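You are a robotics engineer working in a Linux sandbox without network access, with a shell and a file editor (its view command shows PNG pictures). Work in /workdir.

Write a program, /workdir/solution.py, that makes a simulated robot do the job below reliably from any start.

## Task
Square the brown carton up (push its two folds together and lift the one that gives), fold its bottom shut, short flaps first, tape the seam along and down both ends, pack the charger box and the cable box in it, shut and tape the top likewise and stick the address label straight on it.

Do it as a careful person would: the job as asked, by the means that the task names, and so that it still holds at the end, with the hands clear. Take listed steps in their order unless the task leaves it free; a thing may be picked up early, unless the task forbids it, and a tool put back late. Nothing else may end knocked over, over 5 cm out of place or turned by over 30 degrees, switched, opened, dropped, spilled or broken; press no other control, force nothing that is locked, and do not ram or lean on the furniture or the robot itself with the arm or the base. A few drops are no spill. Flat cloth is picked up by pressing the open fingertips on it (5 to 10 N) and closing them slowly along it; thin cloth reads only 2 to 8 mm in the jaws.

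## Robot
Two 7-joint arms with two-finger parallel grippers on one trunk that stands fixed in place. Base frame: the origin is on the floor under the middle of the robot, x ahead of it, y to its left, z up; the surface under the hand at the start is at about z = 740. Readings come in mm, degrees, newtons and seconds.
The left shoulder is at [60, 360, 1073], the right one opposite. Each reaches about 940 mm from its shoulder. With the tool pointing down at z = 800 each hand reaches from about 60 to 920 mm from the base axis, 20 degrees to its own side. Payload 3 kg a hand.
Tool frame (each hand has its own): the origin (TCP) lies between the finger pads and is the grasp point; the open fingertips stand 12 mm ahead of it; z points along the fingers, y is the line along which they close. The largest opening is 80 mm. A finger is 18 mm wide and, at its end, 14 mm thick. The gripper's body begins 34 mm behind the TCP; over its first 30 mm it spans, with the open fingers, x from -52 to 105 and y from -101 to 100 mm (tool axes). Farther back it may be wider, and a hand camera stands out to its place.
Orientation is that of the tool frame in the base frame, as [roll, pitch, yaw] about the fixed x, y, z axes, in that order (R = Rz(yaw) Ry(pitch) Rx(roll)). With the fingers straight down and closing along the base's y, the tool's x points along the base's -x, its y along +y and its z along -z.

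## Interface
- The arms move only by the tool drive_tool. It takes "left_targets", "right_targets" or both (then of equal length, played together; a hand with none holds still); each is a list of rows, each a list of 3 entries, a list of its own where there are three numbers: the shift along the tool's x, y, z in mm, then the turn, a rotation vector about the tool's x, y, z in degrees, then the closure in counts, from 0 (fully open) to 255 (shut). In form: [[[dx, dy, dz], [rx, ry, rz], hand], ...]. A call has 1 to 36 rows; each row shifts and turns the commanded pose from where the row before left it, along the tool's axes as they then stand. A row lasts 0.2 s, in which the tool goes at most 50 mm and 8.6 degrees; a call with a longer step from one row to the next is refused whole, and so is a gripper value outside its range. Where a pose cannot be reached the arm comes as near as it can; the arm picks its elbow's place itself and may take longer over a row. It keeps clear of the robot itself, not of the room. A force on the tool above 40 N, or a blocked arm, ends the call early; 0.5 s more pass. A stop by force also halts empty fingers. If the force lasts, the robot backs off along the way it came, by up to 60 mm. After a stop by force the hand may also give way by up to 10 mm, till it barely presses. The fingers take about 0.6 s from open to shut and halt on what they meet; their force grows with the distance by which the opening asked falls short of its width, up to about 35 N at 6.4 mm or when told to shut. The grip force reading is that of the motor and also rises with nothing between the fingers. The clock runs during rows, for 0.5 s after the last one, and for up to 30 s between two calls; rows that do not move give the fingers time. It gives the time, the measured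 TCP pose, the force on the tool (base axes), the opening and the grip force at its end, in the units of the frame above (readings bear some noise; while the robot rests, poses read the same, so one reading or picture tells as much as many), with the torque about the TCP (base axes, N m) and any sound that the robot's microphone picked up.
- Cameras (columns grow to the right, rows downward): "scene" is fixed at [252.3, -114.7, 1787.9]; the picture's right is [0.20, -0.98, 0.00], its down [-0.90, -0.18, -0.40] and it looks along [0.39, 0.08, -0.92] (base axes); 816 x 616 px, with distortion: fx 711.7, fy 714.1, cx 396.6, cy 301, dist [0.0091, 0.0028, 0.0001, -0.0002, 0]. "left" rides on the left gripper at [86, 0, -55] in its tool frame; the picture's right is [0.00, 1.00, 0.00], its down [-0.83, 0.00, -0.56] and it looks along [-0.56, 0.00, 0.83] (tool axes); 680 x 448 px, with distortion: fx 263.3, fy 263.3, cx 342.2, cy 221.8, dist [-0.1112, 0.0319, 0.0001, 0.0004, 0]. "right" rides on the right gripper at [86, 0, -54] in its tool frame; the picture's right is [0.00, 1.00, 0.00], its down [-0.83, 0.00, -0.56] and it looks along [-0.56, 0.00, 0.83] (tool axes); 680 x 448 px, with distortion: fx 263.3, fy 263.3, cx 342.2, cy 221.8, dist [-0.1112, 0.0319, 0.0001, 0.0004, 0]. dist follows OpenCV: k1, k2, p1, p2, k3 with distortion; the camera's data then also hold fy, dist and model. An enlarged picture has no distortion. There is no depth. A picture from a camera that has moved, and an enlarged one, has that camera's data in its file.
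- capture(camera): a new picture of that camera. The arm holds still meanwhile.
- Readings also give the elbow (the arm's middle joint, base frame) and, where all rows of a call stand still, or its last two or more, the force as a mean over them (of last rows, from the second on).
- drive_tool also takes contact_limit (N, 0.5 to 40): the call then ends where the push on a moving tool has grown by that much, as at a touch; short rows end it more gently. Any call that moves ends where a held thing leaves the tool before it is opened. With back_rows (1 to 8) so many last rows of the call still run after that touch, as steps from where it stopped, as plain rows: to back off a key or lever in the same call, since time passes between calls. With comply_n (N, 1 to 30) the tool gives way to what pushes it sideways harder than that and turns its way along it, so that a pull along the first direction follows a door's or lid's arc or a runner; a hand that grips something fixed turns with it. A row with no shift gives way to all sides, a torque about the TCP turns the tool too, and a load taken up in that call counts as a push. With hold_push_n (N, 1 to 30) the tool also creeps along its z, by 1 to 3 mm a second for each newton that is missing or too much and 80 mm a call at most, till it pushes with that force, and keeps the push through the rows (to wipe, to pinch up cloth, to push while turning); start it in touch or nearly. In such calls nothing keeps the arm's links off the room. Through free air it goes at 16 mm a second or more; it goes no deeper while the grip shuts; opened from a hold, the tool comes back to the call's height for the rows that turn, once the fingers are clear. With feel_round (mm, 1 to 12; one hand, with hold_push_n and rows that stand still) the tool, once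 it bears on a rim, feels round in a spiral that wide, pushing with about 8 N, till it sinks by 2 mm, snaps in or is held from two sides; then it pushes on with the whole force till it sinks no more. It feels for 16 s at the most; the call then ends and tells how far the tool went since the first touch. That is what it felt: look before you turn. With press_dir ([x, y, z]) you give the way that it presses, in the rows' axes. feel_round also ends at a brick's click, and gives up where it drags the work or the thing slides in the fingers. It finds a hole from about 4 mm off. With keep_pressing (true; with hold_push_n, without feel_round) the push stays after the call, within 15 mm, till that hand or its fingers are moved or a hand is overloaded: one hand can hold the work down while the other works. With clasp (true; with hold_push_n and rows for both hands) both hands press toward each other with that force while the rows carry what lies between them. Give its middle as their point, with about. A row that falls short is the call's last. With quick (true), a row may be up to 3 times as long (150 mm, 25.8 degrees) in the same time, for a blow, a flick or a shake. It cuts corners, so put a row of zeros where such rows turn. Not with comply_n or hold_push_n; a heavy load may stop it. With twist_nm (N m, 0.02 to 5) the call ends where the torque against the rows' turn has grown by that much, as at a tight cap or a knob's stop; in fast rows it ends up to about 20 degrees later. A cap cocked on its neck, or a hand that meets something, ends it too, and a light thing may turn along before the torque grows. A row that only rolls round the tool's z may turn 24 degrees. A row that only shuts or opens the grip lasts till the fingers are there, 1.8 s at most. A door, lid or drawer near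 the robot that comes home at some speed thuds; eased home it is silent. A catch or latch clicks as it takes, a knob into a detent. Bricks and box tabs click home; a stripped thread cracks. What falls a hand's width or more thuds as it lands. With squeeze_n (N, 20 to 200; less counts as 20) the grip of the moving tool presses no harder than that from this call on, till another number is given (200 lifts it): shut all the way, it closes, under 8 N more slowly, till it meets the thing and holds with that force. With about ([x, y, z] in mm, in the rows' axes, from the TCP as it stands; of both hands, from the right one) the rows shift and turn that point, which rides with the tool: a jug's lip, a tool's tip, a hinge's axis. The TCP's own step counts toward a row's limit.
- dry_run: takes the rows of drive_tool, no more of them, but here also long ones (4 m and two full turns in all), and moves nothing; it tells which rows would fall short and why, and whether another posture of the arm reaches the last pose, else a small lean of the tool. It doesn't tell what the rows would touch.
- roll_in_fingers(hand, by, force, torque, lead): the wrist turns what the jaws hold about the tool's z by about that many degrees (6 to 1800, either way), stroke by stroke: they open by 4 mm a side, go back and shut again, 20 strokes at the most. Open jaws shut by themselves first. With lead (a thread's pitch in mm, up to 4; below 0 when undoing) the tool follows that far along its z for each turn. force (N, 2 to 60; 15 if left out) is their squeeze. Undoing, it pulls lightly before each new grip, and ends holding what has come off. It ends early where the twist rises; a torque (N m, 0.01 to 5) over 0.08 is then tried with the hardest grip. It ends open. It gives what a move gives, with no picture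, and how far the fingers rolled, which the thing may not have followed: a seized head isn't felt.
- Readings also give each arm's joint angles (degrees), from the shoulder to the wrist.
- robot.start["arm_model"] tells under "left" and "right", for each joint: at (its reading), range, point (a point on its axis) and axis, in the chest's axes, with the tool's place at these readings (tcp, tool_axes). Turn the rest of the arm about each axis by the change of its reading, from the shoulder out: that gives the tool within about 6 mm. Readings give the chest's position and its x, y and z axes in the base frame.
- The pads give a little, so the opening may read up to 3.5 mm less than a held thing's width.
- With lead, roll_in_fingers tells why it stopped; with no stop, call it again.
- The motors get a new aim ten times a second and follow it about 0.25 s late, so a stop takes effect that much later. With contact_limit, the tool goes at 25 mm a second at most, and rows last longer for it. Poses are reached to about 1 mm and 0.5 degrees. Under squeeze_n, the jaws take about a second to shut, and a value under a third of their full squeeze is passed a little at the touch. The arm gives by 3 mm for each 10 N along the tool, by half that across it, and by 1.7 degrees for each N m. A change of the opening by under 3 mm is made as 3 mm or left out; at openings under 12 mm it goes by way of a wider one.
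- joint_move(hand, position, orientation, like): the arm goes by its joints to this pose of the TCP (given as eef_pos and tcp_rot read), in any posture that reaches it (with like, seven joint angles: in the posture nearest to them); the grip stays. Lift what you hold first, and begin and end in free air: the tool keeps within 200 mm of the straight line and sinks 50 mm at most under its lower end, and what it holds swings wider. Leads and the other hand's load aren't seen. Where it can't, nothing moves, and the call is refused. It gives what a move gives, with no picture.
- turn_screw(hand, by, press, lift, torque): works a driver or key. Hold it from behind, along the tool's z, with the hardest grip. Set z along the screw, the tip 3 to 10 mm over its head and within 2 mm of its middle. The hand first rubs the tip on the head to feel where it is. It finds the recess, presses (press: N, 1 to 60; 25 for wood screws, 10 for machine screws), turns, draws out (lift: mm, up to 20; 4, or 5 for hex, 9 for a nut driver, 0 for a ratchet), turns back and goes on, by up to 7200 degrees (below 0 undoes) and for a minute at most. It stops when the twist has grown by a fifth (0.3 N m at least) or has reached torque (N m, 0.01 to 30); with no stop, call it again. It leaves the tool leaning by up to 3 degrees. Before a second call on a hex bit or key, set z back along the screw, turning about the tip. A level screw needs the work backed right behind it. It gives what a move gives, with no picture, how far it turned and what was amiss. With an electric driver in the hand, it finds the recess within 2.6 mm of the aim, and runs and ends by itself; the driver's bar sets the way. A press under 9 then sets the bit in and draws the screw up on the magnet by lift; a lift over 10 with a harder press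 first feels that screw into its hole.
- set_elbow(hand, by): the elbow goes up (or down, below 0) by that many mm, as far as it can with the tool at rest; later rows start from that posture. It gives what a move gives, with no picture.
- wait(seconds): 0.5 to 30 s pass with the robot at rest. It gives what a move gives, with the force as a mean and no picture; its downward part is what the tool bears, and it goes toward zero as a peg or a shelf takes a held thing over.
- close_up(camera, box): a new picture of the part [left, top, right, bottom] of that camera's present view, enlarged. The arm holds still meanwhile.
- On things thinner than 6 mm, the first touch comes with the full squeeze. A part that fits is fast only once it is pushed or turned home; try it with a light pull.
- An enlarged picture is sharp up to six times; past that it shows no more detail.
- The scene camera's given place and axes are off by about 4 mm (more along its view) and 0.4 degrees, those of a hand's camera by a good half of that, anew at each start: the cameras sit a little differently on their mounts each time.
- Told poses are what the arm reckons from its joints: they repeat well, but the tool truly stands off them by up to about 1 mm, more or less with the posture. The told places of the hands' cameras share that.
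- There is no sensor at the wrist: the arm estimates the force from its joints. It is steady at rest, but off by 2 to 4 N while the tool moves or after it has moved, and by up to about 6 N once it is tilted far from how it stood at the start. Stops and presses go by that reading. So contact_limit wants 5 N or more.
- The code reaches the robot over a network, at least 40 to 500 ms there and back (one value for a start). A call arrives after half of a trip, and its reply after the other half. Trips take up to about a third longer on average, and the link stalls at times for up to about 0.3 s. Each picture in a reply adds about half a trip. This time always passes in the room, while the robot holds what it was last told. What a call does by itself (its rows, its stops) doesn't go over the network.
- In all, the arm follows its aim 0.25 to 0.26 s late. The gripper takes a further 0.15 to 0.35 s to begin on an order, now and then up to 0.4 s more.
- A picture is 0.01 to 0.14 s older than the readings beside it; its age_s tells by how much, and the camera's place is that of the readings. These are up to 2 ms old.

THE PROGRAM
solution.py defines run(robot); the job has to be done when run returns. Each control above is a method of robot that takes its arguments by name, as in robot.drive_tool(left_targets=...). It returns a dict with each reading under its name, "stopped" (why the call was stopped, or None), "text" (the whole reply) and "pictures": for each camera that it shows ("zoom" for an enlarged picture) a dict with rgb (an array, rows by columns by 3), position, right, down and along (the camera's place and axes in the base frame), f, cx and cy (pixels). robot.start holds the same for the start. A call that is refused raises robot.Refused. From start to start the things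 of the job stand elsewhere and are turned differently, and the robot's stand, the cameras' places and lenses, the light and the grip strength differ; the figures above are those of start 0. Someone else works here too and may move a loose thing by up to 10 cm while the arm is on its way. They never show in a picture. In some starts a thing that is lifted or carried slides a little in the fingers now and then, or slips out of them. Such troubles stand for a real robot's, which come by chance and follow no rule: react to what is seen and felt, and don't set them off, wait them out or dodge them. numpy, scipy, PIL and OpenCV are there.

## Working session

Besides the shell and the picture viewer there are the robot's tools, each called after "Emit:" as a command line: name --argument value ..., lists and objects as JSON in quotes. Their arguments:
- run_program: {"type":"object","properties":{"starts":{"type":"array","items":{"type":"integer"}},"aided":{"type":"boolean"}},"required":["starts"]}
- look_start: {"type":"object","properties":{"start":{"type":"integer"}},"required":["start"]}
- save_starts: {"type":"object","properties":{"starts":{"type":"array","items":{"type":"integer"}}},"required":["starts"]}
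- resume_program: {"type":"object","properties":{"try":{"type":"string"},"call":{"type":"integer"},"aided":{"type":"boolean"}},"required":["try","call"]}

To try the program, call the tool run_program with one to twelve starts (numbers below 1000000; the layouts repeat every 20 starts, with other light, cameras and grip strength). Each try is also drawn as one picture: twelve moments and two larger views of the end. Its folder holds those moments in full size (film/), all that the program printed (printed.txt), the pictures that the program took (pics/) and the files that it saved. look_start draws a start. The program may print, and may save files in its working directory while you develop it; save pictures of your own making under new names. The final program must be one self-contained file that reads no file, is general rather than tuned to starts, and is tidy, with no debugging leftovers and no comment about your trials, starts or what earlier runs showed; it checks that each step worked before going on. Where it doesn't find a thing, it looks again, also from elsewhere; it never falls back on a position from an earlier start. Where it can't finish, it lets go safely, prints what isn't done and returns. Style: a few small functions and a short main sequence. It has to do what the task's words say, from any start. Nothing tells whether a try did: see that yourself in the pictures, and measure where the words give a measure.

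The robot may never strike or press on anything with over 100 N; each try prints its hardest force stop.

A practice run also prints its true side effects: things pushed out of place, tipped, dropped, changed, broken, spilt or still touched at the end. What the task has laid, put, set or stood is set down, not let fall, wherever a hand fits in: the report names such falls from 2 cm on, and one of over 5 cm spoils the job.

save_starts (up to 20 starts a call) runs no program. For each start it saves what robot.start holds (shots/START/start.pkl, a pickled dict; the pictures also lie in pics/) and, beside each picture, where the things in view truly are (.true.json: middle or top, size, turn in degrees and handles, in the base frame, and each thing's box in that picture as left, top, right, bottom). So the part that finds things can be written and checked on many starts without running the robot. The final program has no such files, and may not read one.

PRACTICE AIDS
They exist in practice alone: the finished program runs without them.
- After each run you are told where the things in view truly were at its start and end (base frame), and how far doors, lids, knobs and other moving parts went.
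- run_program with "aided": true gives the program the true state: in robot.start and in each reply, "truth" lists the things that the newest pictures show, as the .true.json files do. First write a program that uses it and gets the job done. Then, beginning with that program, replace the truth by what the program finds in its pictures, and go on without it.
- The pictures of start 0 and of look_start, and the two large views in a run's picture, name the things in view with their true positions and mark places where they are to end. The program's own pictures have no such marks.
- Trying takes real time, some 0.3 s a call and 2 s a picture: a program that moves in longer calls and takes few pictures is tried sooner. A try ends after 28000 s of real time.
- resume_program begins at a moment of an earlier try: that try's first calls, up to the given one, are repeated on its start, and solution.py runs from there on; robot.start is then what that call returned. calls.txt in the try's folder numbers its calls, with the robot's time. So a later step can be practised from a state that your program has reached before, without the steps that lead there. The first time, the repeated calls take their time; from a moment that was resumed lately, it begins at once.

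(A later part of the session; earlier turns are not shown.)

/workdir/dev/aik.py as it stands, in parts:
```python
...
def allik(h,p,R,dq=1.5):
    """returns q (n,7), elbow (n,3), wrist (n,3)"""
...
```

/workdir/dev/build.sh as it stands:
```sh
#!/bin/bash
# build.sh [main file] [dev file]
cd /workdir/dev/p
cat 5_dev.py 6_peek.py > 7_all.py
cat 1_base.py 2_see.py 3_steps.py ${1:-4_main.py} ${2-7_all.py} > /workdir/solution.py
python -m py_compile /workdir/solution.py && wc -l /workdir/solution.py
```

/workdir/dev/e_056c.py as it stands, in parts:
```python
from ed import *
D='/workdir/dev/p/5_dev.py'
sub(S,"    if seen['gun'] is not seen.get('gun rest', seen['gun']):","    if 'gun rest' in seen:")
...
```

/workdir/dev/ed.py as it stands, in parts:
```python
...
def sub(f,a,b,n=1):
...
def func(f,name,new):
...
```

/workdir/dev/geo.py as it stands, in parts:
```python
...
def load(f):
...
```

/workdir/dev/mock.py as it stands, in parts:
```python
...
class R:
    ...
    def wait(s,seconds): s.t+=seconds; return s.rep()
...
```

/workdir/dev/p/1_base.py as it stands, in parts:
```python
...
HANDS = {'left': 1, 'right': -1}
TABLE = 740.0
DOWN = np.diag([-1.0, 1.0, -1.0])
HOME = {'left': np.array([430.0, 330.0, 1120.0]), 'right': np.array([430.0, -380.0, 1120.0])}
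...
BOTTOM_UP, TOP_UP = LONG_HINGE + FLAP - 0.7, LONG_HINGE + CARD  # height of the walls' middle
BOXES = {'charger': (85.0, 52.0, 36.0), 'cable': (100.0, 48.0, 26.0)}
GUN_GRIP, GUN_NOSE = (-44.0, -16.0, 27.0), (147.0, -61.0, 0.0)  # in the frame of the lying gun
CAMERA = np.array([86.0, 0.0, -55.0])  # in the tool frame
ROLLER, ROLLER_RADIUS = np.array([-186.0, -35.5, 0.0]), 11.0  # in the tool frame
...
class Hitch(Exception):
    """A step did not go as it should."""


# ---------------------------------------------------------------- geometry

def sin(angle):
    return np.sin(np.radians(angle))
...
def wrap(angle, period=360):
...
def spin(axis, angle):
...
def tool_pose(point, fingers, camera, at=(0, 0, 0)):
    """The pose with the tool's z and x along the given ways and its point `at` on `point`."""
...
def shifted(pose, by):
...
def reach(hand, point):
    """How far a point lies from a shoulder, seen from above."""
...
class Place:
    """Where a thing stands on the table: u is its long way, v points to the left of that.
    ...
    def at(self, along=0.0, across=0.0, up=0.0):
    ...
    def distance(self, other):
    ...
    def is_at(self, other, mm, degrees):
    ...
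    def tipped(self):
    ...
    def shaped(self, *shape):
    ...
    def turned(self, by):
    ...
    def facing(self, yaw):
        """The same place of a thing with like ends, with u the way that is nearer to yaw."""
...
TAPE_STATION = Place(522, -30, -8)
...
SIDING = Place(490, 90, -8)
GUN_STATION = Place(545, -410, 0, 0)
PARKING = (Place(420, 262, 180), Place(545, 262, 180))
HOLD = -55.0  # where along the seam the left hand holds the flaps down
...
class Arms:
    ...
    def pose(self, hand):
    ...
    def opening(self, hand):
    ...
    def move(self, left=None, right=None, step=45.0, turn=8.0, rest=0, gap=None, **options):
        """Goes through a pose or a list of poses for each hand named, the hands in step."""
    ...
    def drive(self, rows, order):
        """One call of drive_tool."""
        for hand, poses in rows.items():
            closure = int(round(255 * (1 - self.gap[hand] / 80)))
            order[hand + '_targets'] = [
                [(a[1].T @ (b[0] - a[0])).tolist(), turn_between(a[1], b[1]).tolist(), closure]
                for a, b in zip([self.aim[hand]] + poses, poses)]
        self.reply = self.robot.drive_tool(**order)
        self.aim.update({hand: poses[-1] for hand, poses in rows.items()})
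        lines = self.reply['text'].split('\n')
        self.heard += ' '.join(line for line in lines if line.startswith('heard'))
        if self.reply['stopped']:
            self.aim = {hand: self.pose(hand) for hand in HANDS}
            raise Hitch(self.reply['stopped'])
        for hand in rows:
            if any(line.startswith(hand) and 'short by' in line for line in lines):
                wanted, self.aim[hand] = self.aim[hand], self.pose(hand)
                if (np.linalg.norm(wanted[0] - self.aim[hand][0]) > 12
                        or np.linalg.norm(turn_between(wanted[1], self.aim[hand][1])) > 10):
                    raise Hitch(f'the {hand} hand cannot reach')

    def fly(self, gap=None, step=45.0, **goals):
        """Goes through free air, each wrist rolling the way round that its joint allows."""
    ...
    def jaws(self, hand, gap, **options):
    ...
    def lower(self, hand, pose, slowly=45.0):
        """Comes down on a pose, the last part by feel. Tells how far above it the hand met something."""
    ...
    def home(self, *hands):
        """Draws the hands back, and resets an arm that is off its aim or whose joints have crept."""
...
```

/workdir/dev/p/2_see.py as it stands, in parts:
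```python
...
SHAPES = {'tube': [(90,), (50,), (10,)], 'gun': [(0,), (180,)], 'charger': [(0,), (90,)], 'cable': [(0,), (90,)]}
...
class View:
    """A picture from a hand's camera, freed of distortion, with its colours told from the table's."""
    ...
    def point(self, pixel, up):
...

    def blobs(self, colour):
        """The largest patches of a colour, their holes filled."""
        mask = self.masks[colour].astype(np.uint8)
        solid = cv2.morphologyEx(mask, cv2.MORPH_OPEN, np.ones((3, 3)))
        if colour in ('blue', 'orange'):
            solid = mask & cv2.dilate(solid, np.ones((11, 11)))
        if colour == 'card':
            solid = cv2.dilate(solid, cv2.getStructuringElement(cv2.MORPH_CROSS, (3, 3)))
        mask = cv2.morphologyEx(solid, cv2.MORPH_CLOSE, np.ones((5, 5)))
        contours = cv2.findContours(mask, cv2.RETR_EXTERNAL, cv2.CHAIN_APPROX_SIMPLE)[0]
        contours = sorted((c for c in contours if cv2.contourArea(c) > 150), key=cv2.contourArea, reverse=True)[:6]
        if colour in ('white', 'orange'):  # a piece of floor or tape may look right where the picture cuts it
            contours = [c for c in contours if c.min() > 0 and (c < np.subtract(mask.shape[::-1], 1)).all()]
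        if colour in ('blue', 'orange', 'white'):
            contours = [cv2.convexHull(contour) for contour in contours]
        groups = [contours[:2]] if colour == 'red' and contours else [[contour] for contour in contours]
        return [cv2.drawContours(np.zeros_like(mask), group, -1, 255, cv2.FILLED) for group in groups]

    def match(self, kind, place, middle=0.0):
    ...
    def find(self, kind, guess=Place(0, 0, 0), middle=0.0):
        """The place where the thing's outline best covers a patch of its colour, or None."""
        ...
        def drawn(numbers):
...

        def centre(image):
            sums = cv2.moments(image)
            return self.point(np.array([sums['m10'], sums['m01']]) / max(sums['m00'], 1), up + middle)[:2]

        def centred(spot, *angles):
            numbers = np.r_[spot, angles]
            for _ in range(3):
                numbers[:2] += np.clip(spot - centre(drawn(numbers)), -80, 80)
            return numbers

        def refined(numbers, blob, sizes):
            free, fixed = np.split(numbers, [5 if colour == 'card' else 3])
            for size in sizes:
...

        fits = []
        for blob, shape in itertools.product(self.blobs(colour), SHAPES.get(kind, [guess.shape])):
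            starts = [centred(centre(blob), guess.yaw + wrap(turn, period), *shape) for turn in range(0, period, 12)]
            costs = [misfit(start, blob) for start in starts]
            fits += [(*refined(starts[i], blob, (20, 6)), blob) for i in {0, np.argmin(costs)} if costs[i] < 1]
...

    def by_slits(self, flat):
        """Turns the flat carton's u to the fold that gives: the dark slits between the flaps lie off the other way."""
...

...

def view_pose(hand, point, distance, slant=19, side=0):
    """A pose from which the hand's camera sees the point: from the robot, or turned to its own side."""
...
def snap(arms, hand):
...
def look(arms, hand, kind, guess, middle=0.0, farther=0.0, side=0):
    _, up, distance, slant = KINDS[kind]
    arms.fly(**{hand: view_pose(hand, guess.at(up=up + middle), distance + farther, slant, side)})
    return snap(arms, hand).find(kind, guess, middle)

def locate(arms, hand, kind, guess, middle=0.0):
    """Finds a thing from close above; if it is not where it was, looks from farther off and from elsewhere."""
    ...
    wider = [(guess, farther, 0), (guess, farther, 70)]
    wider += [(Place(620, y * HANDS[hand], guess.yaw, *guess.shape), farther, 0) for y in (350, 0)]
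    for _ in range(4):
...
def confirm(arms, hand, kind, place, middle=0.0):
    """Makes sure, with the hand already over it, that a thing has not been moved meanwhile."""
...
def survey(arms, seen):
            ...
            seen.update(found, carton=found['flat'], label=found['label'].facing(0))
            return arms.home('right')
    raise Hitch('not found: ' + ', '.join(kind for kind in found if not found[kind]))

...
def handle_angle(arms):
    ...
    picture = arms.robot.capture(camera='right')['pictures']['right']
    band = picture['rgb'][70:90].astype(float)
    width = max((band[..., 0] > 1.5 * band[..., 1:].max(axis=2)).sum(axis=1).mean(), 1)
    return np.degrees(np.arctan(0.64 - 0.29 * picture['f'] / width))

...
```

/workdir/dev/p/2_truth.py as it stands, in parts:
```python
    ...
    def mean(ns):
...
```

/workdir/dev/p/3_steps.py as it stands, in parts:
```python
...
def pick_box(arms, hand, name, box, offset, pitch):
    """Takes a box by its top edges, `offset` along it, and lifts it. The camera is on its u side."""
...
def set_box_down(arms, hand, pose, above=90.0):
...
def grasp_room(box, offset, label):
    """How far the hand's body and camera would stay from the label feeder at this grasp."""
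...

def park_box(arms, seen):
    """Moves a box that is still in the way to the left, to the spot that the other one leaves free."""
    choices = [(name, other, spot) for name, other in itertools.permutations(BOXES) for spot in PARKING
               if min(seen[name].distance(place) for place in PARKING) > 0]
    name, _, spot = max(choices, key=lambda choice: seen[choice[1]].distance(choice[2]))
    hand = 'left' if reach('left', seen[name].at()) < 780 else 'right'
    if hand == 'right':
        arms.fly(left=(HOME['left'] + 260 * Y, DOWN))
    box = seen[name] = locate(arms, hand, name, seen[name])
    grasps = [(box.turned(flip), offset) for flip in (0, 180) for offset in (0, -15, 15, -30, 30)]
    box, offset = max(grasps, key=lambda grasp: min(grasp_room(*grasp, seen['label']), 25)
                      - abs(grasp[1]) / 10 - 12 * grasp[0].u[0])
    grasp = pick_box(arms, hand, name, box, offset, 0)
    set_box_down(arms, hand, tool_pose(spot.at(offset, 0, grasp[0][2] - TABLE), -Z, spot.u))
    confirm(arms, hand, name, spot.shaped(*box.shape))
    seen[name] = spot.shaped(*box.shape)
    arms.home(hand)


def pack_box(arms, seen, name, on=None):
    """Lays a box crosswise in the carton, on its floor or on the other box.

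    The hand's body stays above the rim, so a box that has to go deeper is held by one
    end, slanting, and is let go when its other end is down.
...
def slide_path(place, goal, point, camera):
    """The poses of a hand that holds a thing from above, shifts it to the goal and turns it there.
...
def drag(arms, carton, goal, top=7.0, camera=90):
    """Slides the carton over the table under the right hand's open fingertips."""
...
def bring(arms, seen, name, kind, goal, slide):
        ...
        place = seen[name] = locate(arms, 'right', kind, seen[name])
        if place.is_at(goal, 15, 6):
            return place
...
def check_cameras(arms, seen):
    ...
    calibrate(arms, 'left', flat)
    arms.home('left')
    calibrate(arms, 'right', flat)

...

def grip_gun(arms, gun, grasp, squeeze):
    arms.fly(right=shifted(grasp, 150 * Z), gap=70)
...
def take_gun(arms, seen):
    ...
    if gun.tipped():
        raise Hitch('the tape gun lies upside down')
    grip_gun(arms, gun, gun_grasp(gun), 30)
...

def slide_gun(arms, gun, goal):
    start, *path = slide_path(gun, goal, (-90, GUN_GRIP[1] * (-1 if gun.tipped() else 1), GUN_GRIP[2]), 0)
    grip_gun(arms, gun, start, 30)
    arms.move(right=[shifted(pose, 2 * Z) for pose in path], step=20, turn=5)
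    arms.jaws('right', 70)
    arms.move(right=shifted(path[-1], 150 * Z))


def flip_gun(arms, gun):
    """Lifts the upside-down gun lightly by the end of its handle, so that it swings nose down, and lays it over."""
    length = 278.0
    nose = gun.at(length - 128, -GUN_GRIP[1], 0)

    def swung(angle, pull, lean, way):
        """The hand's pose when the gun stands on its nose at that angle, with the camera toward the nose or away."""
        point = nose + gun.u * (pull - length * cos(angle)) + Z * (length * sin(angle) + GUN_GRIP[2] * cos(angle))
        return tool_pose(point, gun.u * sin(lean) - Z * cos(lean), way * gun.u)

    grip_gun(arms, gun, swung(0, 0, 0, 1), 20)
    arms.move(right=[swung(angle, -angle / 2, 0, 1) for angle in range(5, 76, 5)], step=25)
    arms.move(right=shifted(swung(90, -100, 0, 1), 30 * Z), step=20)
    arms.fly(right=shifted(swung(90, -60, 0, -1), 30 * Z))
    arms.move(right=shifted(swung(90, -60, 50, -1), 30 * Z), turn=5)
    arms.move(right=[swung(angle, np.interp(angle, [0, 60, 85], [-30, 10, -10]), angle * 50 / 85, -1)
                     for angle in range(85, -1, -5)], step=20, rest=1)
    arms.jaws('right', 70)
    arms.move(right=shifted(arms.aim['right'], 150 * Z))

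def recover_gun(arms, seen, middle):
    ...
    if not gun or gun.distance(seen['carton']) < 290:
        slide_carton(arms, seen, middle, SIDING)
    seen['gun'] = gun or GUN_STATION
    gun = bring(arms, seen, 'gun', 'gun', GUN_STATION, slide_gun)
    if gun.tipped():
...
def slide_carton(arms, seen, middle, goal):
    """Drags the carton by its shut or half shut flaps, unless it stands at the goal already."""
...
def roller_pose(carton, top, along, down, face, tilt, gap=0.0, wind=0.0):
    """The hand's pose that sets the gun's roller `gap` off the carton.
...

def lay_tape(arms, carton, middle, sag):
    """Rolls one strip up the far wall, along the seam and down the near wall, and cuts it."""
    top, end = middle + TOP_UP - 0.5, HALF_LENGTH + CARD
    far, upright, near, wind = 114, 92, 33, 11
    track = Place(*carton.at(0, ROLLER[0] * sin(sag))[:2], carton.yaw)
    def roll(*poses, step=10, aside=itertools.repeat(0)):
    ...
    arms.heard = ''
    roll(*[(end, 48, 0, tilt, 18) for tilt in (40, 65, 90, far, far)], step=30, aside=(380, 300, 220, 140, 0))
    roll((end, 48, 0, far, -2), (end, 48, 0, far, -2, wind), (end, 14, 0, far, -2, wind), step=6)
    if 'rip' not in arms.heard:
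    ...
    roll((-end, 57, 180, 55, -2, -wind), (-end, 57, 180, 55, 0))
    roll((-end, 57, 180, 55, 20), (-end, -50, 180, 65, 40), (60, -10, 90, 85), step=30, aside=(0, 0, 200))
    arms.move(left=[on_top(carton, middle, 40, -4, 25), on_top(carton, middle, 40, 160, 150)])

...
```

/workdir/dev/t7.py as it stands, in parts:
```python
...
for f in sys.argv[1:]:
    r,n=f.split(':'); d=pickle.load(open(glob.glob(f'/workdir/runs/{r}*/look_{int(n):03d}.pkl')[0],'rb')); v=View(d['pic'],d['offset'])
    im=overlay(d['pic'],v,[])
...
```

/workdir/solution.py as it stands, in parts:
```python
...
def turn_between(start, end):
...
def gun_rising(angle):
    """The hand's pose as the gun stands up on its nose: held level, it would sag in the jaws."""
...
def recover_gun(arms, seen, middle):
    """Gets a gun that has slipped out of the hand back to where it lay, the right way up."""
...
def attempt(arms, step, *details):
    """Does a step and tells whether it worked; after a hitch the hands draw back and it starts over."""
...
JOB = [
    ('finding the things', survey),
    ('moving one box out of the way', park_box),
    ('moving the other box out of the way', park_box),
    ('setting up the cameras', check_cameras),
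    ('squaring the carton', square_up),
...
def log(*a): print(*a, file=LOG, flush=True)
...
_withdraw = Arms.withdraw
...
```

View /workdir/pics/m.png

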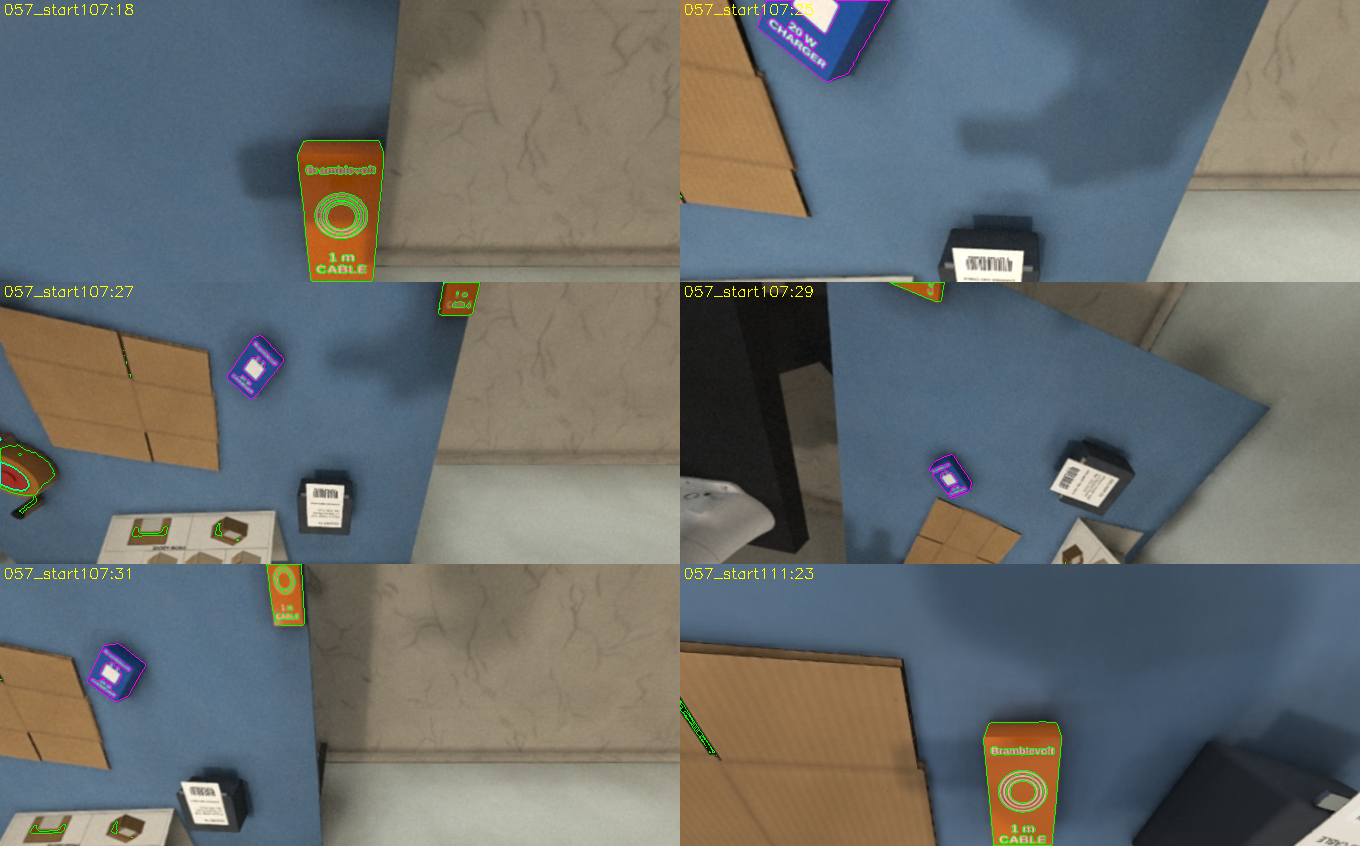

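```bash
cd /workdir/dev; cp -r p p_bak_057; python - <<'E'
from ed import *
sub(B,'''    """A step did not go as it should."""
''','''    """A step did not go as it should."""


class OutOfReach(Hitch):
    """A hand fell well short of its pose."""
''')
sub(B,"raise Hitch(f'the {hand} hand cannot reach')","raise OutOfReach(f'the {hand} hand cannot reach')")
sub(B,"PARKING = (Place(420, 262, 180), Place(545, 262, 180))","PARKING = (Place(425, 245, 180), Place(550, 245, 180))")
sub(V,'''        if colour in ('white', 'orange'):  # a piece of floor or tape may look right where the picture cuts it
            contours = [c for c in contours if c.min() > 0 and (c < np.subtract(mask.shape[::-1], 1)).all()]
''','')
sub(V,'''        groups = [contours[:2]] if colour == 'red' and contours else [[contour] for contour in contours]
        return [cv2.drawContours(np.zeros_like(mask), group, -1, 255, cv2.FILLED) for group in groups]
''','''        blobs = [cv2.drawContours(np.zeros_like(mask), [contour], -1, 255, cv2.FILLED) for contour in contours]
        return [blobs[0] | blobs[1]] if colour == 'red' and join and len(blobs) > 1 else blobs

    def centre(self, patch, up):
        sums = cv2.moments(patch)
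        return self.point(np.array([sums['m10'], sums['m01']]) / max(sums['m00'], 1), up)[:2]
''')
sub(V,'''    def blobs(self, colour):
        """The largest patches of a colour, their holes filled."""''','''    def blobs(self, colour, join=True):
        """The largest patches of a colour, their holes filled; the gun's two red ones are joined."""''')
sub(V,'''        def centre(image):
            sums = cv2.moments(image)
            return self.point(np.array([sums['m10'], sums['m01']]) / max(sums['m00'], 1), up + middle)[:2]

''','')
sub(V,"spot - centre(drawn(numbers))","spot - self.centre(drawn(numbers), up + middle)")
sub(V,'''        fits = []
        for blob, shape in itertools.product(self.blobs(colour), SHAPES.get(kind, [guess.shape])):
            starts = [centred(centre(blob), guess.yaw + wrap(turn, period), *shape) for turn in range(0, period, 12)]
''','''        fits, blobs = [], self.blobs(colour)
        if colour in ('white', 'orange'):  # a piece of floor or tape may look right where the picture cuts it
            blobs = [blob for blob in blobs if blob.sum() == blob[1:-1, 1:-1].sum()]
        for blob, shape in itertools.product(blobs, SHAPES.get(kind, [guess.shape])):
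            spot = self.centre(blob, up + middle)
            starts = [centred(spot, guess.yaw + wrap(turn, period), *shape) for turn in range(0, period, 12)]
''')
sub(V,'''    def by_slits(self, flat):''','''    def gun_on_edge(self):
        """The place of the roll of a gun that does not lie flat, u pointing away from the handle, or None."""
        for handle in [self.centre(blob, 35) for blob in self.blobs('red', join=False)[:1]]:
            ways = [self.centre(blob, 95) - handle for blob in self.blobs('orange')]
            for x, y in [way for way in ways if np.hypot(*way) < 200][:1]:
                return Place(*(handle + np.array([x, y]) * 125 / np.hypot(x, y)), np.degrees(np.arctan2(y, x)), 90)
        return None

    def by_slits(self, flat):''')
sub(V,'''    arms.fly(**{hand: view_pose(hand, guess.at(up=up + middle), distance + farther, slant, side)})
    return snap(arms, hand).find(kind, guess, middle)''','''    with suppress(OutOfReach):
        arms.fly(**{hand: view_pose(hand, guess.at(up=up + middle), distance + farther, slant, side)})
    view = snap(arms, hand)
    return view.find(kind, guess, middle) or (view.gun_on_edge() if kind == 'gun' else None)''')
sub(V,'''    wider += [(Place(620, y * HANDS[hand], guess.yaw, *guess.shape), farther, 0) for y in (350, 0)]''',
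'''    wider += [(Place(x, y * HANDS[hand], guess.yaw, *guess.shape), farther, 0)
              for x, y in ((480, 300), (700, 300), (580, 0))]''')
sub(V,'''    band = picture['rgb'][70:90].astype(float)
    width = max((band[..., 0] > 1.5 * band[..., 1:].max(axis=2)).sum(axis=1).mean(), 1)
    return np.degrees(np.arctan(0.64 - 0.29 * picture['f'] / width))''','''    band = picture['rgb'][70:90, int(picture['cx'])::-1].astype(float)  # the half with the table behind it
    half = np.cumprod(band[..., 0] > 1.5 * band[..., 1:].max(axis=2), axis=1).sum(axis=1).mean()
    return np.degrees(np.arctan(0.64 - 0.145 * picture['f'] / max(half, 1)))''')
E
cat > /tmp/ha2.py <<'E'
import cv2,sys,json,glob,numpy as np,os
for d in sorted(glob.glob('/workdir/runs/05[1-7]*')):
    out=[]
    for f in sorted(glob.glob(d+'/pics/*_right.png')):
        rgb=cv2.imread(f)[...,::-1].astype(float); j=json.load(open(f[:-3]+'json')); j=j.get('camera',j)
        cx=j.get('cx',340); m=(rgb[70:90,:,0]>1.5*rgb[70:90,:,1:].max(axis=2))
        if not (rgb[20:250,330:350,0]>1.8*rgb[20:250,330:350,1:].max(axis=2)).mean()>.9 or rgb[20:250,330:350,1].mean()>0.45*rgb[20:250,330:350,0].mean(): continue
        h=np.cumprod(m[:,int(cx)::-1],axis=1).sum(1).mean(); r=np.cumprod(m[:,int(cx):],axis=1).sum(1).mean()
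        out.append(f"{os.path.basename(f)[:3]}:{h:.0f}/{r:.0f}={np.degrees(np.arctan(0.64-0.145*263/max(h,1))):.1f}")
    print(os.path.basename(d),*out)
E
python /tmp/ha2.py
```

```text
051_start1 137:78/88=8.7 140:84/100=10.6 144:87/95=11.5 173:83/97=10.2
052_start4
053_start4
054_start4
055_start100 150:90/89=12.1 153:88/92=11.6
055_start101
055_start102 150:103/67=15.1 180:99/67=14.2 183:98/68=14.1 236:97/63=13.9 239:96/66=13.5 395:98/64=14.0 399:97/66=13.8 433:96/63=13.6 460:99/65=14.2 463:96/66=13.7
055_start104 174:81/62=9.6 177:79/65=8.9 332:78/61=8.6 336:76/64=8.0
055_start105
055_start106
056_start100 259:83/81=10.4 262:81/85=9.5
057_start107
057_start108 155:75/72=7.6 159:72/75=6.3 321:72/70=6.1 324:70/73=5.5
057_start109 156:71/80=6.1 160:71/97=5.9 194:72/79=6.3 198:72/99=6.1 235:74/81=7.2 238:73/98=6.8 273:71/78=6.0 276:70/99=5.6 312:74/81=7.1 315:73/97=6.7
057_start110 202:55/103=-3.2 206:52/105=-5.1
057_start111
057_start112 163:68/78=4.3 167:66/81=3.7 327:66/78=3.4 330:66/80=3.5
```

```bash
cd /workdir/dev; python - <<'E'
from ed import *
func(S,'park_box','''
def park_box(arms, seen):
    """Moves a box that is still in the way to the left, to the spot that the other one leaves free."""
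    choices = [(name, other, spot) for name, other in itertools.permutations(BOXES) for spot in PARKING
               if not any(seen[name].facing(180).is_at(place, 15, 15) for place in PARKING)]
    if not choices:
        return
    name, _, spot = max(choices, key=lambda choice: seen[choice[1]].distance(choice[2]))
    hand = 'left' if reach('left', seen[name].at()) < 780 else 'right'
    if hand == 'right':
        arms.fly(left=(HOME['left'] + 260 * Y, DOWN))
    box = seen[name] = locate(arms, hand, name, seen[name])
    grasps = [(box.turned(flip), offset) for flip in (0, 180) for offset in (0, -15, 15, -30, 30)]
    box, offset = max(grasps, key=lambda grasp: min(grasp_room(*grasp, seen['label']), 25)
                      - abs(grasp[1]) / 10 - 12 * grasp[0].u[0])
    grasp = pick_box(arms, hand, name, box, offset, 0)
    seen[name] = Place(*(box.at() + spot.at())[:2] / 2, box.yaw, *box.shape)
    set_box_down(arms, hand, tool_pose(spot.at(offset, 0, grasp[0][2] - TABLE), -Z, spot.u))
    arms.home(hand)
    seen[name] = locate(arms, 'left', name, spot.shaped(*box.shape))
    if not seen[name].facing(180).is_at(spot, 15, 15):
        raise Hitch(f'the {name} box is not where it was set down')
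'''.replace("    seen[name] = Place(*(box.at() + spot.at())[:2] / 2, box.yaw, *box.shape)\n","").replace("    arms.home(hand)\n    seen","    arms.home('right')\n    seen")+"    arms.home('left')\n")
func(S,'grip_gun','''
def grip_gun(arms, gun, grasp, squeeze, width=22):
    arms.fly(right=shifted(grasp, 150 * Z), gap=min(width + 48, 80))
    if gun.shape != ON_EDGE:
        confirm(arms, 'right', 'gun', gun)
    if arms.lower('right', grasp, 50) > 2:
        raise Hitch('the fingers do not get round the tape gun')
    arms.jaws('right', 0, squeeze_n=squeeze)
    arms.put_back['right'] = lambda: None
    if abs(arms.opening('right') - width) > 4 + width / 20:
        arms.jaws('right', 80)
        raise Hitch('the tape gun is not in the jaws')
''')
sub(S,"raise Hitch('the tape gun lies upside down')","raise Hitch('the tape gun does not lie the right way up')")
func(S,'slide_gun','''
def slide_gun(arms, gun, goal):
    """Slides the gun by its handle, or by its roll where it stands on edge or the handle is too far off."""
    if gun.shape == ON_EDGE:
        return tip_gun(arms, gun, goal)
    if gun.at(-90)[0] > 690:
        return drag(arms, Place(*gun.at(38)[:2], 0), goal, 56, 0)
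    start, *path = slide_path(gun, goal, (-90, GUN_GRIP[1] * (-1 if gun.tipped() else 1), GUN_GRIP[2]), 0)
    grip_gun(arms, gun, start, 30)
    arms.move(right=[shifted(pose, 2 * Z) for pose in path], step=20, turn=5)
    arms.jaws('right', 70)
    arms.move(right=shifted(path[-1], 150 * Z))


def tip_gun(arms, gun, goal):
    """Takes a gun that stands on edge by its roll, slides it to the goal and tips it on to its side."""
    grasp = tool_pose(gun.at(-15, 0, 95), -Z, -gun.u)
    grip_gun(arms, gun, grasp, 30, 53)
    point, axes = shifted(grasp, goal.at() - gun.at() + 25 * gun.v)
    edge = goal.at()
    arms.move(right=[shifted(grasp, 2 * Z), (point + 2 * Z, axes)], step=20)
    arms.move(right=[(edge + spin(gun.u, angle) @ (point - edge), spin(gun.u, angle) @ axes)
                     for angle in range(0, 56, 5)])
    arms.jaws('right', 80)
    point, axes = arms.aim['right']
    arms.move(right=[(point - 35 * axes[:, 2], axes), (point - 50 * axes[:, 2] + 120 * Z, axes)], step=15)
''')
sub(S,'''        slide_carton(arms, seen, middle, SIDING)
''','''        slide_carton(arms, seen, middle, SIDING)
        arms.home('left')
''')
sub(S,'''        if place.is_at(goal, 15, 6):''','''        if place.is_at(goal, 15, 6) and place.shape != ON_EDGE:''')
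sub(B,"CAMERA = np.array","ON_EDGE = (90,)  # the shape of a gun that has fallen and stands on its roll\nCAMERA = np.array")
sub(V,"np.degrees(np.arctan2(y, x)), 90)","np.degrees(np.arctan2(y, x)), *ON_EDGE)")
sub(S,"lay_tape(arms, carton, middle, sag)\n        seen","lay_tape(arms, carton, middle, max(sag, 0))\n        seen")
sub(S,'''    roll(*[(end, 48, 0, tilt, 18) for tilt in (40, 65, 90, far, far)], step=30, aside=(380, 300, 220, 140, 0))
''','''    roll((30, low, 0, 40), (30, low, 0, far), (end, 48, 0, far, 18), (end, 48, 0, far, 18),
         step=40, aside=(330, 300, 140, 0))
''')
sub(S,'''    roll((-end, 57, 180, 55, 20), (-end, -50, 180, 65, 40), (60, -10, 90, 85), step=30, aside=(0, 0, 200))
''','''    roll((-end, 57, 180, 55, 20), (-end, 57, 180, 65, 16), (30, low, 0, 70), step=40, aside=(0, 125, 300))
''')
sub(S,"far, upright, near, wind = 114, 92, 33, 11","far, upright, near, wind, low = 114, 92, 33, 11, top - 45")
sub('p/5_dev.py','''    arms.fly(**{hand: view_pose(hand, guess.at(up=up + middle), distance + farther, slant, side)})
    v = snap(arms, hand); p = v.find(kind, guess, middle); n''','''    with suppress(OutOfReach):
        arms.fly(**{hand: view_pose(hand, guess.at(up=up + middle), distance + farther, slant, side)})
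    v = snap(arms, hand); p = v.find(kind, guess, middle) or (v.gun_on_edge() if kind == 'gun' else None); n''')
E
./build.sh; cat > t15.py <<'E'
from vtest import *
for f in sys.argv[1:]:
    r,n=f.split(':'); d=pickle.load(open(glob.glob(f'/workdir/runs/{r}*/look_{int(n):03d}.pkl')[0],'rb')); v=View(d['pic'],d['offset'])
    p=v.find('gun'); q=v.gun_on_edge()
    print(f,*[x and np.round([x.x,x.y,x.yaw,*x.shape]) for x in (p,q)])
E
python t15.py 057_start110:{199,214,216,218,220}; python mock.py q 0 | tail -12 | cut -c1-200
```

```text
1280 /workdir/solution.py
057_start110:199 None [ 698. -326.  161.   90.]
057_start110:214 None [ 636. -245.  124.   90.]
057_start110:216 None [ 700. -323.  160.   90.]
057_start110:218 None [ 697. -324.  161.   90.]
057_start110:220 None [ 697. -324.  161.   90.]
The carton is packed, taped and labelled.
layout 0 time 750
  stand_bottom_up 756 right m7 756 [ 371. -132. 1070.] [  3. -50.  32. 167.  80.  42.  19.] tab175 feed285 board438
  stand_bottom_up 757 right m-1 757 [ 431. -199.  895.] [ 90. -88. -97. 143. 150. -17. -98.] tab45 feed297 board343
  stand_bottom_up 762 left m16 762 [ 580.  148. 1049.] [ 57.  57. -76. 106. 105. 143. 103.] tab57 feed8 board220
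  shut_and_tape 1093 right m-1 1093 [ 330. -129. 1040.] [-77.  86.  97. 160. 131.   2. -62.] tab149 feed278 board341
  flip_gun 1011 right m12 1011 [ 412. -394.  849.] [100.  31. -87. 162.  81.  29. -62.] tab68 feed395 board341
  flip_gun 1014 right m11 1014 [ 387. -394.  879.] [106.  53. -98. 163.  71.  57. -53.] tab105 feed395 board398
```

```bash
cd /workdir/dev; python - <<'E'
from ed import *
sub(S,"(-end, 57, 180, 65, 16), (30, low, 0, 70)","(-end, 15, 180, 82, 26), (30, low, 0, 70)")
E
python mock.py q 0 | tail -12 | cut -c1-200; sed -n 70,100p mock.py
```

```text
The carton is packed, taped and labelled.
layout 0 time 751
  stand_bottom_up 756 right m7 756 [ 371. -132. 1070.] [  3. -50.  32. 167.  80.  42.  19.] tab175 feed285 board438
  stand_bottom_up 757 right m-1 757 [ 431. -199.  895.] [ 90. -88. -97. 143. 150. -17. -98.] tab45 feed297 board343
  stand_bottom_up 762 left m16 762 [ 580.  148. 1049.] [ 57.  57. -76. 106. 105. 143. 103.] tab57 feed8 board220
  shut_and_tape 1093 right m-1 1093 [ 425. -218. 1038.] [ -83.   79.   80.  144. -150.  -26. -134.] tab149 feed259 board341
  shut_and_tape 952 right m-1 952 [ 496. -346.  966.] [ -83.   79.   80.  144. -150.  -26. -134.] tab90 feed482 board250
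  flip_gun 1011 right m12 1011 [ 412. -394.  849.] [100.  31. -87. 162.  81.  29. -62.] tab68 feed395 board341
  flip_gun 1014 right m11 1014 [ 387. -394.  879.] [106.  53. -98. 163.  71.  57. -53.] tab105 feed395 board398
    r=R(n); r.stage=0; G['JOB'][0]=('s',lambda a,seen:seen.update(r.seen))
    t=G['turn_over']
    def to(*a): r.stage=1; return t(*a)
    G['turn_over']=to;  G['run'](r); G['turn_over']=t
    r.start=r.rep(); a=G['Arms'](r); a.home(); G['flip_gun'](a,Place(545,-410,0,90))
    print('layout',n,'time',int(r.t))
    for k,e in r.log.items():
        if verbose or e[0]<12 or e[3]<10 or e[4]<0: print(' ',*k,f'm{e[0]:.0f}',*e[1],f'tab{e[2]:.0f} feed{e[3]:.0f} board{e[4]:.0f}')
for n in sys.argv[2:]: go(int(n),sys.argv[1]=='v')
```

```bash
cd /workdir/dev; grep -E "lay_tape|lower_gun|raise_gun" ../runs/057_start108/log.txt | sed -E 's/ L\[[^R]*R/ R/; s/ T\[[^]]*\]//g' | cut -c1-130 | head -22; cat > t16.py <<'E'
from vtest import *
import aik
c=TAPE_STATION
for top in (BOTTOM_UP+TOP_UP,2*TOP_UP):
  low=top-45
  for pose,off in (((30,low,0,40),330),((30,low,0,77),315),((30,low,0,114),300),((103,48,0,114,18),140),((-103,57,180,55,20),0),((-103,35,180,68,23),62),((-103,15,180,82,26),125),((-36,low/2,90,76),212),((30,low,0,70),300)):
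    p,M=shifted(roller_pose(c,top,*pose),-off*c.v)
    q,m,E,W=aik.allik('right',p,M,3); ok=(E[:,2]>1050)&(E[:,1]<-100)&(abs(q[:,4])<150)&(abs(q[:,0])<130)
    j=np.argmax(np.where(ok,m,-99)); print(pose,p.round(),round(m[j]),q[j].round(),E[j].round())
E
python t16.py
```

```text
#125 t279 raise_gun:923 R[502,-427,768] F[2,0,-4] o22.0 g31 q[-10,23,1,145,-3,13,-6]
#126 t283 raise_gun:925 R[548,-523,899] F[0,0,-2] o22.0 g31 q[-46,46,17,89,25,107,-33]
#128 t290 lay_tape:1034 R[762,-68,1022] F[0,0,-2] o22.0 g31 q[-15,45,33,90,84,62,72]
#129 t293 lay_tape:1035 R[745,-68,1056] F[5,-1,-4] o24.7 g31 q[-17,39,34,95,87,62,82] heard: rip, rip
#130 t298 lay_tape:1038 R[657,-52,1125] F[1,0,-3] o22.0 g31 q[-23,19,40,113,96,64,50]
#131 t299 lay_tape:1040 R[656,-52,1114] F[0,0,1] o22.0 g31 q[-23,20,39,114,96,64,49]
#135 t305 lay_tape:1042 R[614,-46,1111] F[2,0,12] o22.0 g31 q[-24,13,41,122,101,66,46] heard: rip
#136 t308 lay_tape:1043 R[614,-46,1111] F[2,1,9] o22.0 g31 q[-24,13,41,122,101,66,46]
#137 t312 lay_tape:1044 R[474,-24,1111] F[2,-1,9] o22.0 g31 q[-23,-13,44,146,118,77,45] heard: rip, rip, rip
#138 t318 lay_tape:1045 R[296,2,1055] F[1,-1,1] o22.0 g31 q[-5,-42,55,172,147,81,-11]
#139 t321 lay_tape:1046 R[296,2,1055] F[1,0,0] o22.0 g31 q[-5,-42,55,172,147,80,-11]
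#141 t325 lay_tape:1047 R[269,7,1016] F[0,0,-2] o22.0 g31 q[3,-30,51,174,151,78,-24]
#142 t328 lay_tape:1048 R[277,6,986] F[-5,2,-1] o25.1 g31 q[-6,-20,56,172,148,82,-42] heard: rip, rip
#143 t331 lay_tape:1049 R[336,-4,1028] F[-1,-1,-3] o23.9 g32 q[-8,-22,46,166,136,80,-4] heard: snap
#144 t335 lay_tape:1050 R[573,-242,1122] F[0,-1,-2] o22.0 g31 q[-22,1,12,132,89,91,41]
#145 t337 lay_tape:1051 R[574,-242,1122] F[1,0,-3] o22.0 g31 q[-22,2,12,132,88,91,42]
#146 t340 lower_gun:930 R[547,-523,908] F[0,1,-1] o22.0 g31 q[-36,43,5,88,30,110,-37]
#147 t344 lower_gun:931 R[501,-425,768] F[0,1,-4] o22.0 g31 q[-1,23,-5,145,10,12,-16]
#276 t616 raise_gun:923 R[500,-426,768] F[1,0,-3] o22.0 g32 q[-17,23,6,145,-12,13,1]
#277 t620 raise_gun:925 R[546,-523,899] F[-1,0,-2] o22.0 g31 q[-54,48,27,90,20,105,-29]
#279 t627 lay_tape:1034 R[762,-63,954] F[0,-1,-3] o22.0 g30 q[-18,55,39,87,77,59,68]
#280 t631 lay_tape:1035 R[743,-63,989] F[5,-2,-5] o24.7 g31 q[-21,49,40,93,80,58,78] heard: rip, rip
(30, 129.3, 0, 40) [ 398. -346.  932.] 26 [ 39.  41. -70. 148.  80. 130. -44.] [ 287. -278. 1293.]
(30, 129.3, 0, 77) [ 512. -347.  974.] 40 [ -5.  18. -21. 134.  77. 104.  13.] [ 228. -405. 1349.]
(30, 129.3, 0, 114) [ 628. -348.  940.] 61 [-33.  35.  14. 113.  74.  91.  58.] [ 277. -478. 1287.]
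(103, 48, 0, 114, 18) [ 740. -202. 1022.] 46 [-36.  43.  41.  98.  73.  69.  73.] [ 304. -469. 1260.]
(-103, 57, 180, 55, 20) [ 312.   -1. 1030.] 19 [-63.  78.  93. 155. 144.  13. -80.] [ 274. -597. 1143.]
(-103, 35, 180, 68, 23) [ 341.  -67. 1065.] 15 [-77.  83. 105. 159. 123.   1. -38.] [ 207. -646. 1132.]
(-103, 15, 180, 82, 26) [ 375. -136. 1088.] 13 [ -82.   81.   84.  147. -149.  -20. -131.] [ 186. -659. 1112.]
(-36, 64.65, 90, 76) [ 446. -233. 1050.] 19 [-123.   23.  112.  155.   76.   74.   22.] [  72. -481. 1376.]
(30, 129.3, 0, 70) [ 491. -329.  972.] 35 [  4.  16. -29. 139.  79. 104.   4.] [ 220. -389. 1356.]
(30, 62.0, 0, 40) [ 398. -346.  932.] 26 [ 39.  41. -70. 148.  80. 130. -44.] [ 287. -278. 1293.]
(30, 62.0, 0, 77) [ 512. -347.  974.] 40 [ -5.  18. -21. 134.  77. 104.  13.] [ 228. -405. 1349.]
(30, 62.0, 0, 114) [ 628. -348.  940.] 61 [-33.  35.  14. 113.  74.  91.  58.] [ 277. -478. 1287.]
(103, 48, 0, 114, 18) [ 740. -202.  954.] 52 [-26.  47.  28.  95.  78.  73.  67.] [ 329. -448. 1237.]
(-103, 57, 180, 55, 20) [312.  -1. 963.] 19 [-60.  80.  82. 155. 130.  18. -77.] [ 286. -592. 1118.]
(-103, 35, 180, 68, 23) [341. -67. 998.] 14 [-77.  84.  92. 160. 110.   5. -38.] [ 211. -647. 1111.]
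(-103, 15, 180, 82, 26) [ 375. -136. 1021.] 13 [ -80.   85.   70.  147. -148.  -20. -146.] [ 193. -658. 1074.]
(-36, 31.0, 90, 76) [ 446. -233. 1016.] 20 [-111.   16.   99.  154.   79.   78.   16.] [ 108. -461. 1380.]
(30, 62.0, 0, 70) [ 491. -329.  972.] 35 [  4.  16. -29. 139.  79. 104.   4.] [ 220. -389. 1356.]
```

```bash
cd /workdir/dev; cat > p/x3.py <<'E'


# ---- drop practice
class Dropped(Exception): pass
real_lay = lay_tape
def drop_lay(arms, carton, middle, sag):
    top, end = middle + TOP_UP - 0.5, 103; low = top - 45
    def P(pose, off): return shifted(roller_pose(carton, top, *pose), -off * carton.v)
    out = [arms.aim['right'], P((30, low, 0, 40), 330), P((30, low, 0, 114), 300), P((end, 48, 0, 114, 18), 140), P((end, 48, 0, 114, 18), 0)]
    back = [P((-end, 57, 180, 55, 20), 0), P((-end, 15, 180, 82, 26), 125), P((30, low, 0, 70), 300), shifted(gun_rising(70), 45 * Z)]
    way, f = PLAN.pop(0)
    path = out if way == 'out' else back
    if way == 'back':
        arms.move(right=[out[1], back[2], back[1], back[0]], step=40, turn=6)
    i = int(f); a, b = path[i], path[i + 1]
    p = (a[0] + (b[0] - a[0]) * (f - i), a[1] @ spin(turn_between(a[1], b[1]), f - i))
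    arms.move(right=path[1:i + 1] + [p], step=40, turn=6)
    try: arms.jaws('right', 60)
    except Hitch as e: log('stop', e)
    r = arms.reply = arms.robot.wait(seconds=2)
    log('DROP', way, round(f, 2))
    raise Dropped
def gun_truth(arms, tag):
    r = arms.robot.capture(camera='scene')
    log(tag, [(t['centre'], t['yaw'], t['tilt']) for t in r.get('truth') or [] if t.get('name') == 'red tape gun'], 't', round(r['clock']))
def recover_only(arms, seen, middle):
    if 'gun rest' in seen: recover_gun(arms, seen, middle)
def drops(arms, seen, middle):
    global lay_tape
    rng = np.random.default_rng(int(abs(arms.robot.start['left_eef_pos'][0]) * 10) + SEED)
    PLAN[:] = [('out', rng.uniform(*r)) for r in ((2.6, 4), (1.3, 2.6))] + [('back', rng.uniform(*r)) for r in ((1, 2), (1.5, 3))] + [('out', rng.uniform(0.3, 4))]
    rng.shuffle(order := list(range(5))); PLAN[:] = [PLAN[i] for i in order][:NDROP]
    lay_tape = drop_lay
    while PLAN:
        try: attempt(arms, shut_and_tape, seen, middle); break
        except Dropped: pass
        _withdraw(arms); gun_truth(arms, 'FELL')
        ok = attempt(arms, recover_only, seen, middle); gun_truth(arms, f'RECOVERED {ok}')
        if not ok: raise SystemExit
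    lay_tape = real_lay
PLAN, SEED, NDROP = [], 0, 4
JOB[9:] = [('drops', drops, BOTTOM_UP), JOB[9]]
E
./build.sh; cat p/x3.py >> ../solution.py; python -m py_compile ../solution.py
```

```text
1280 /workdir/solution.py
```

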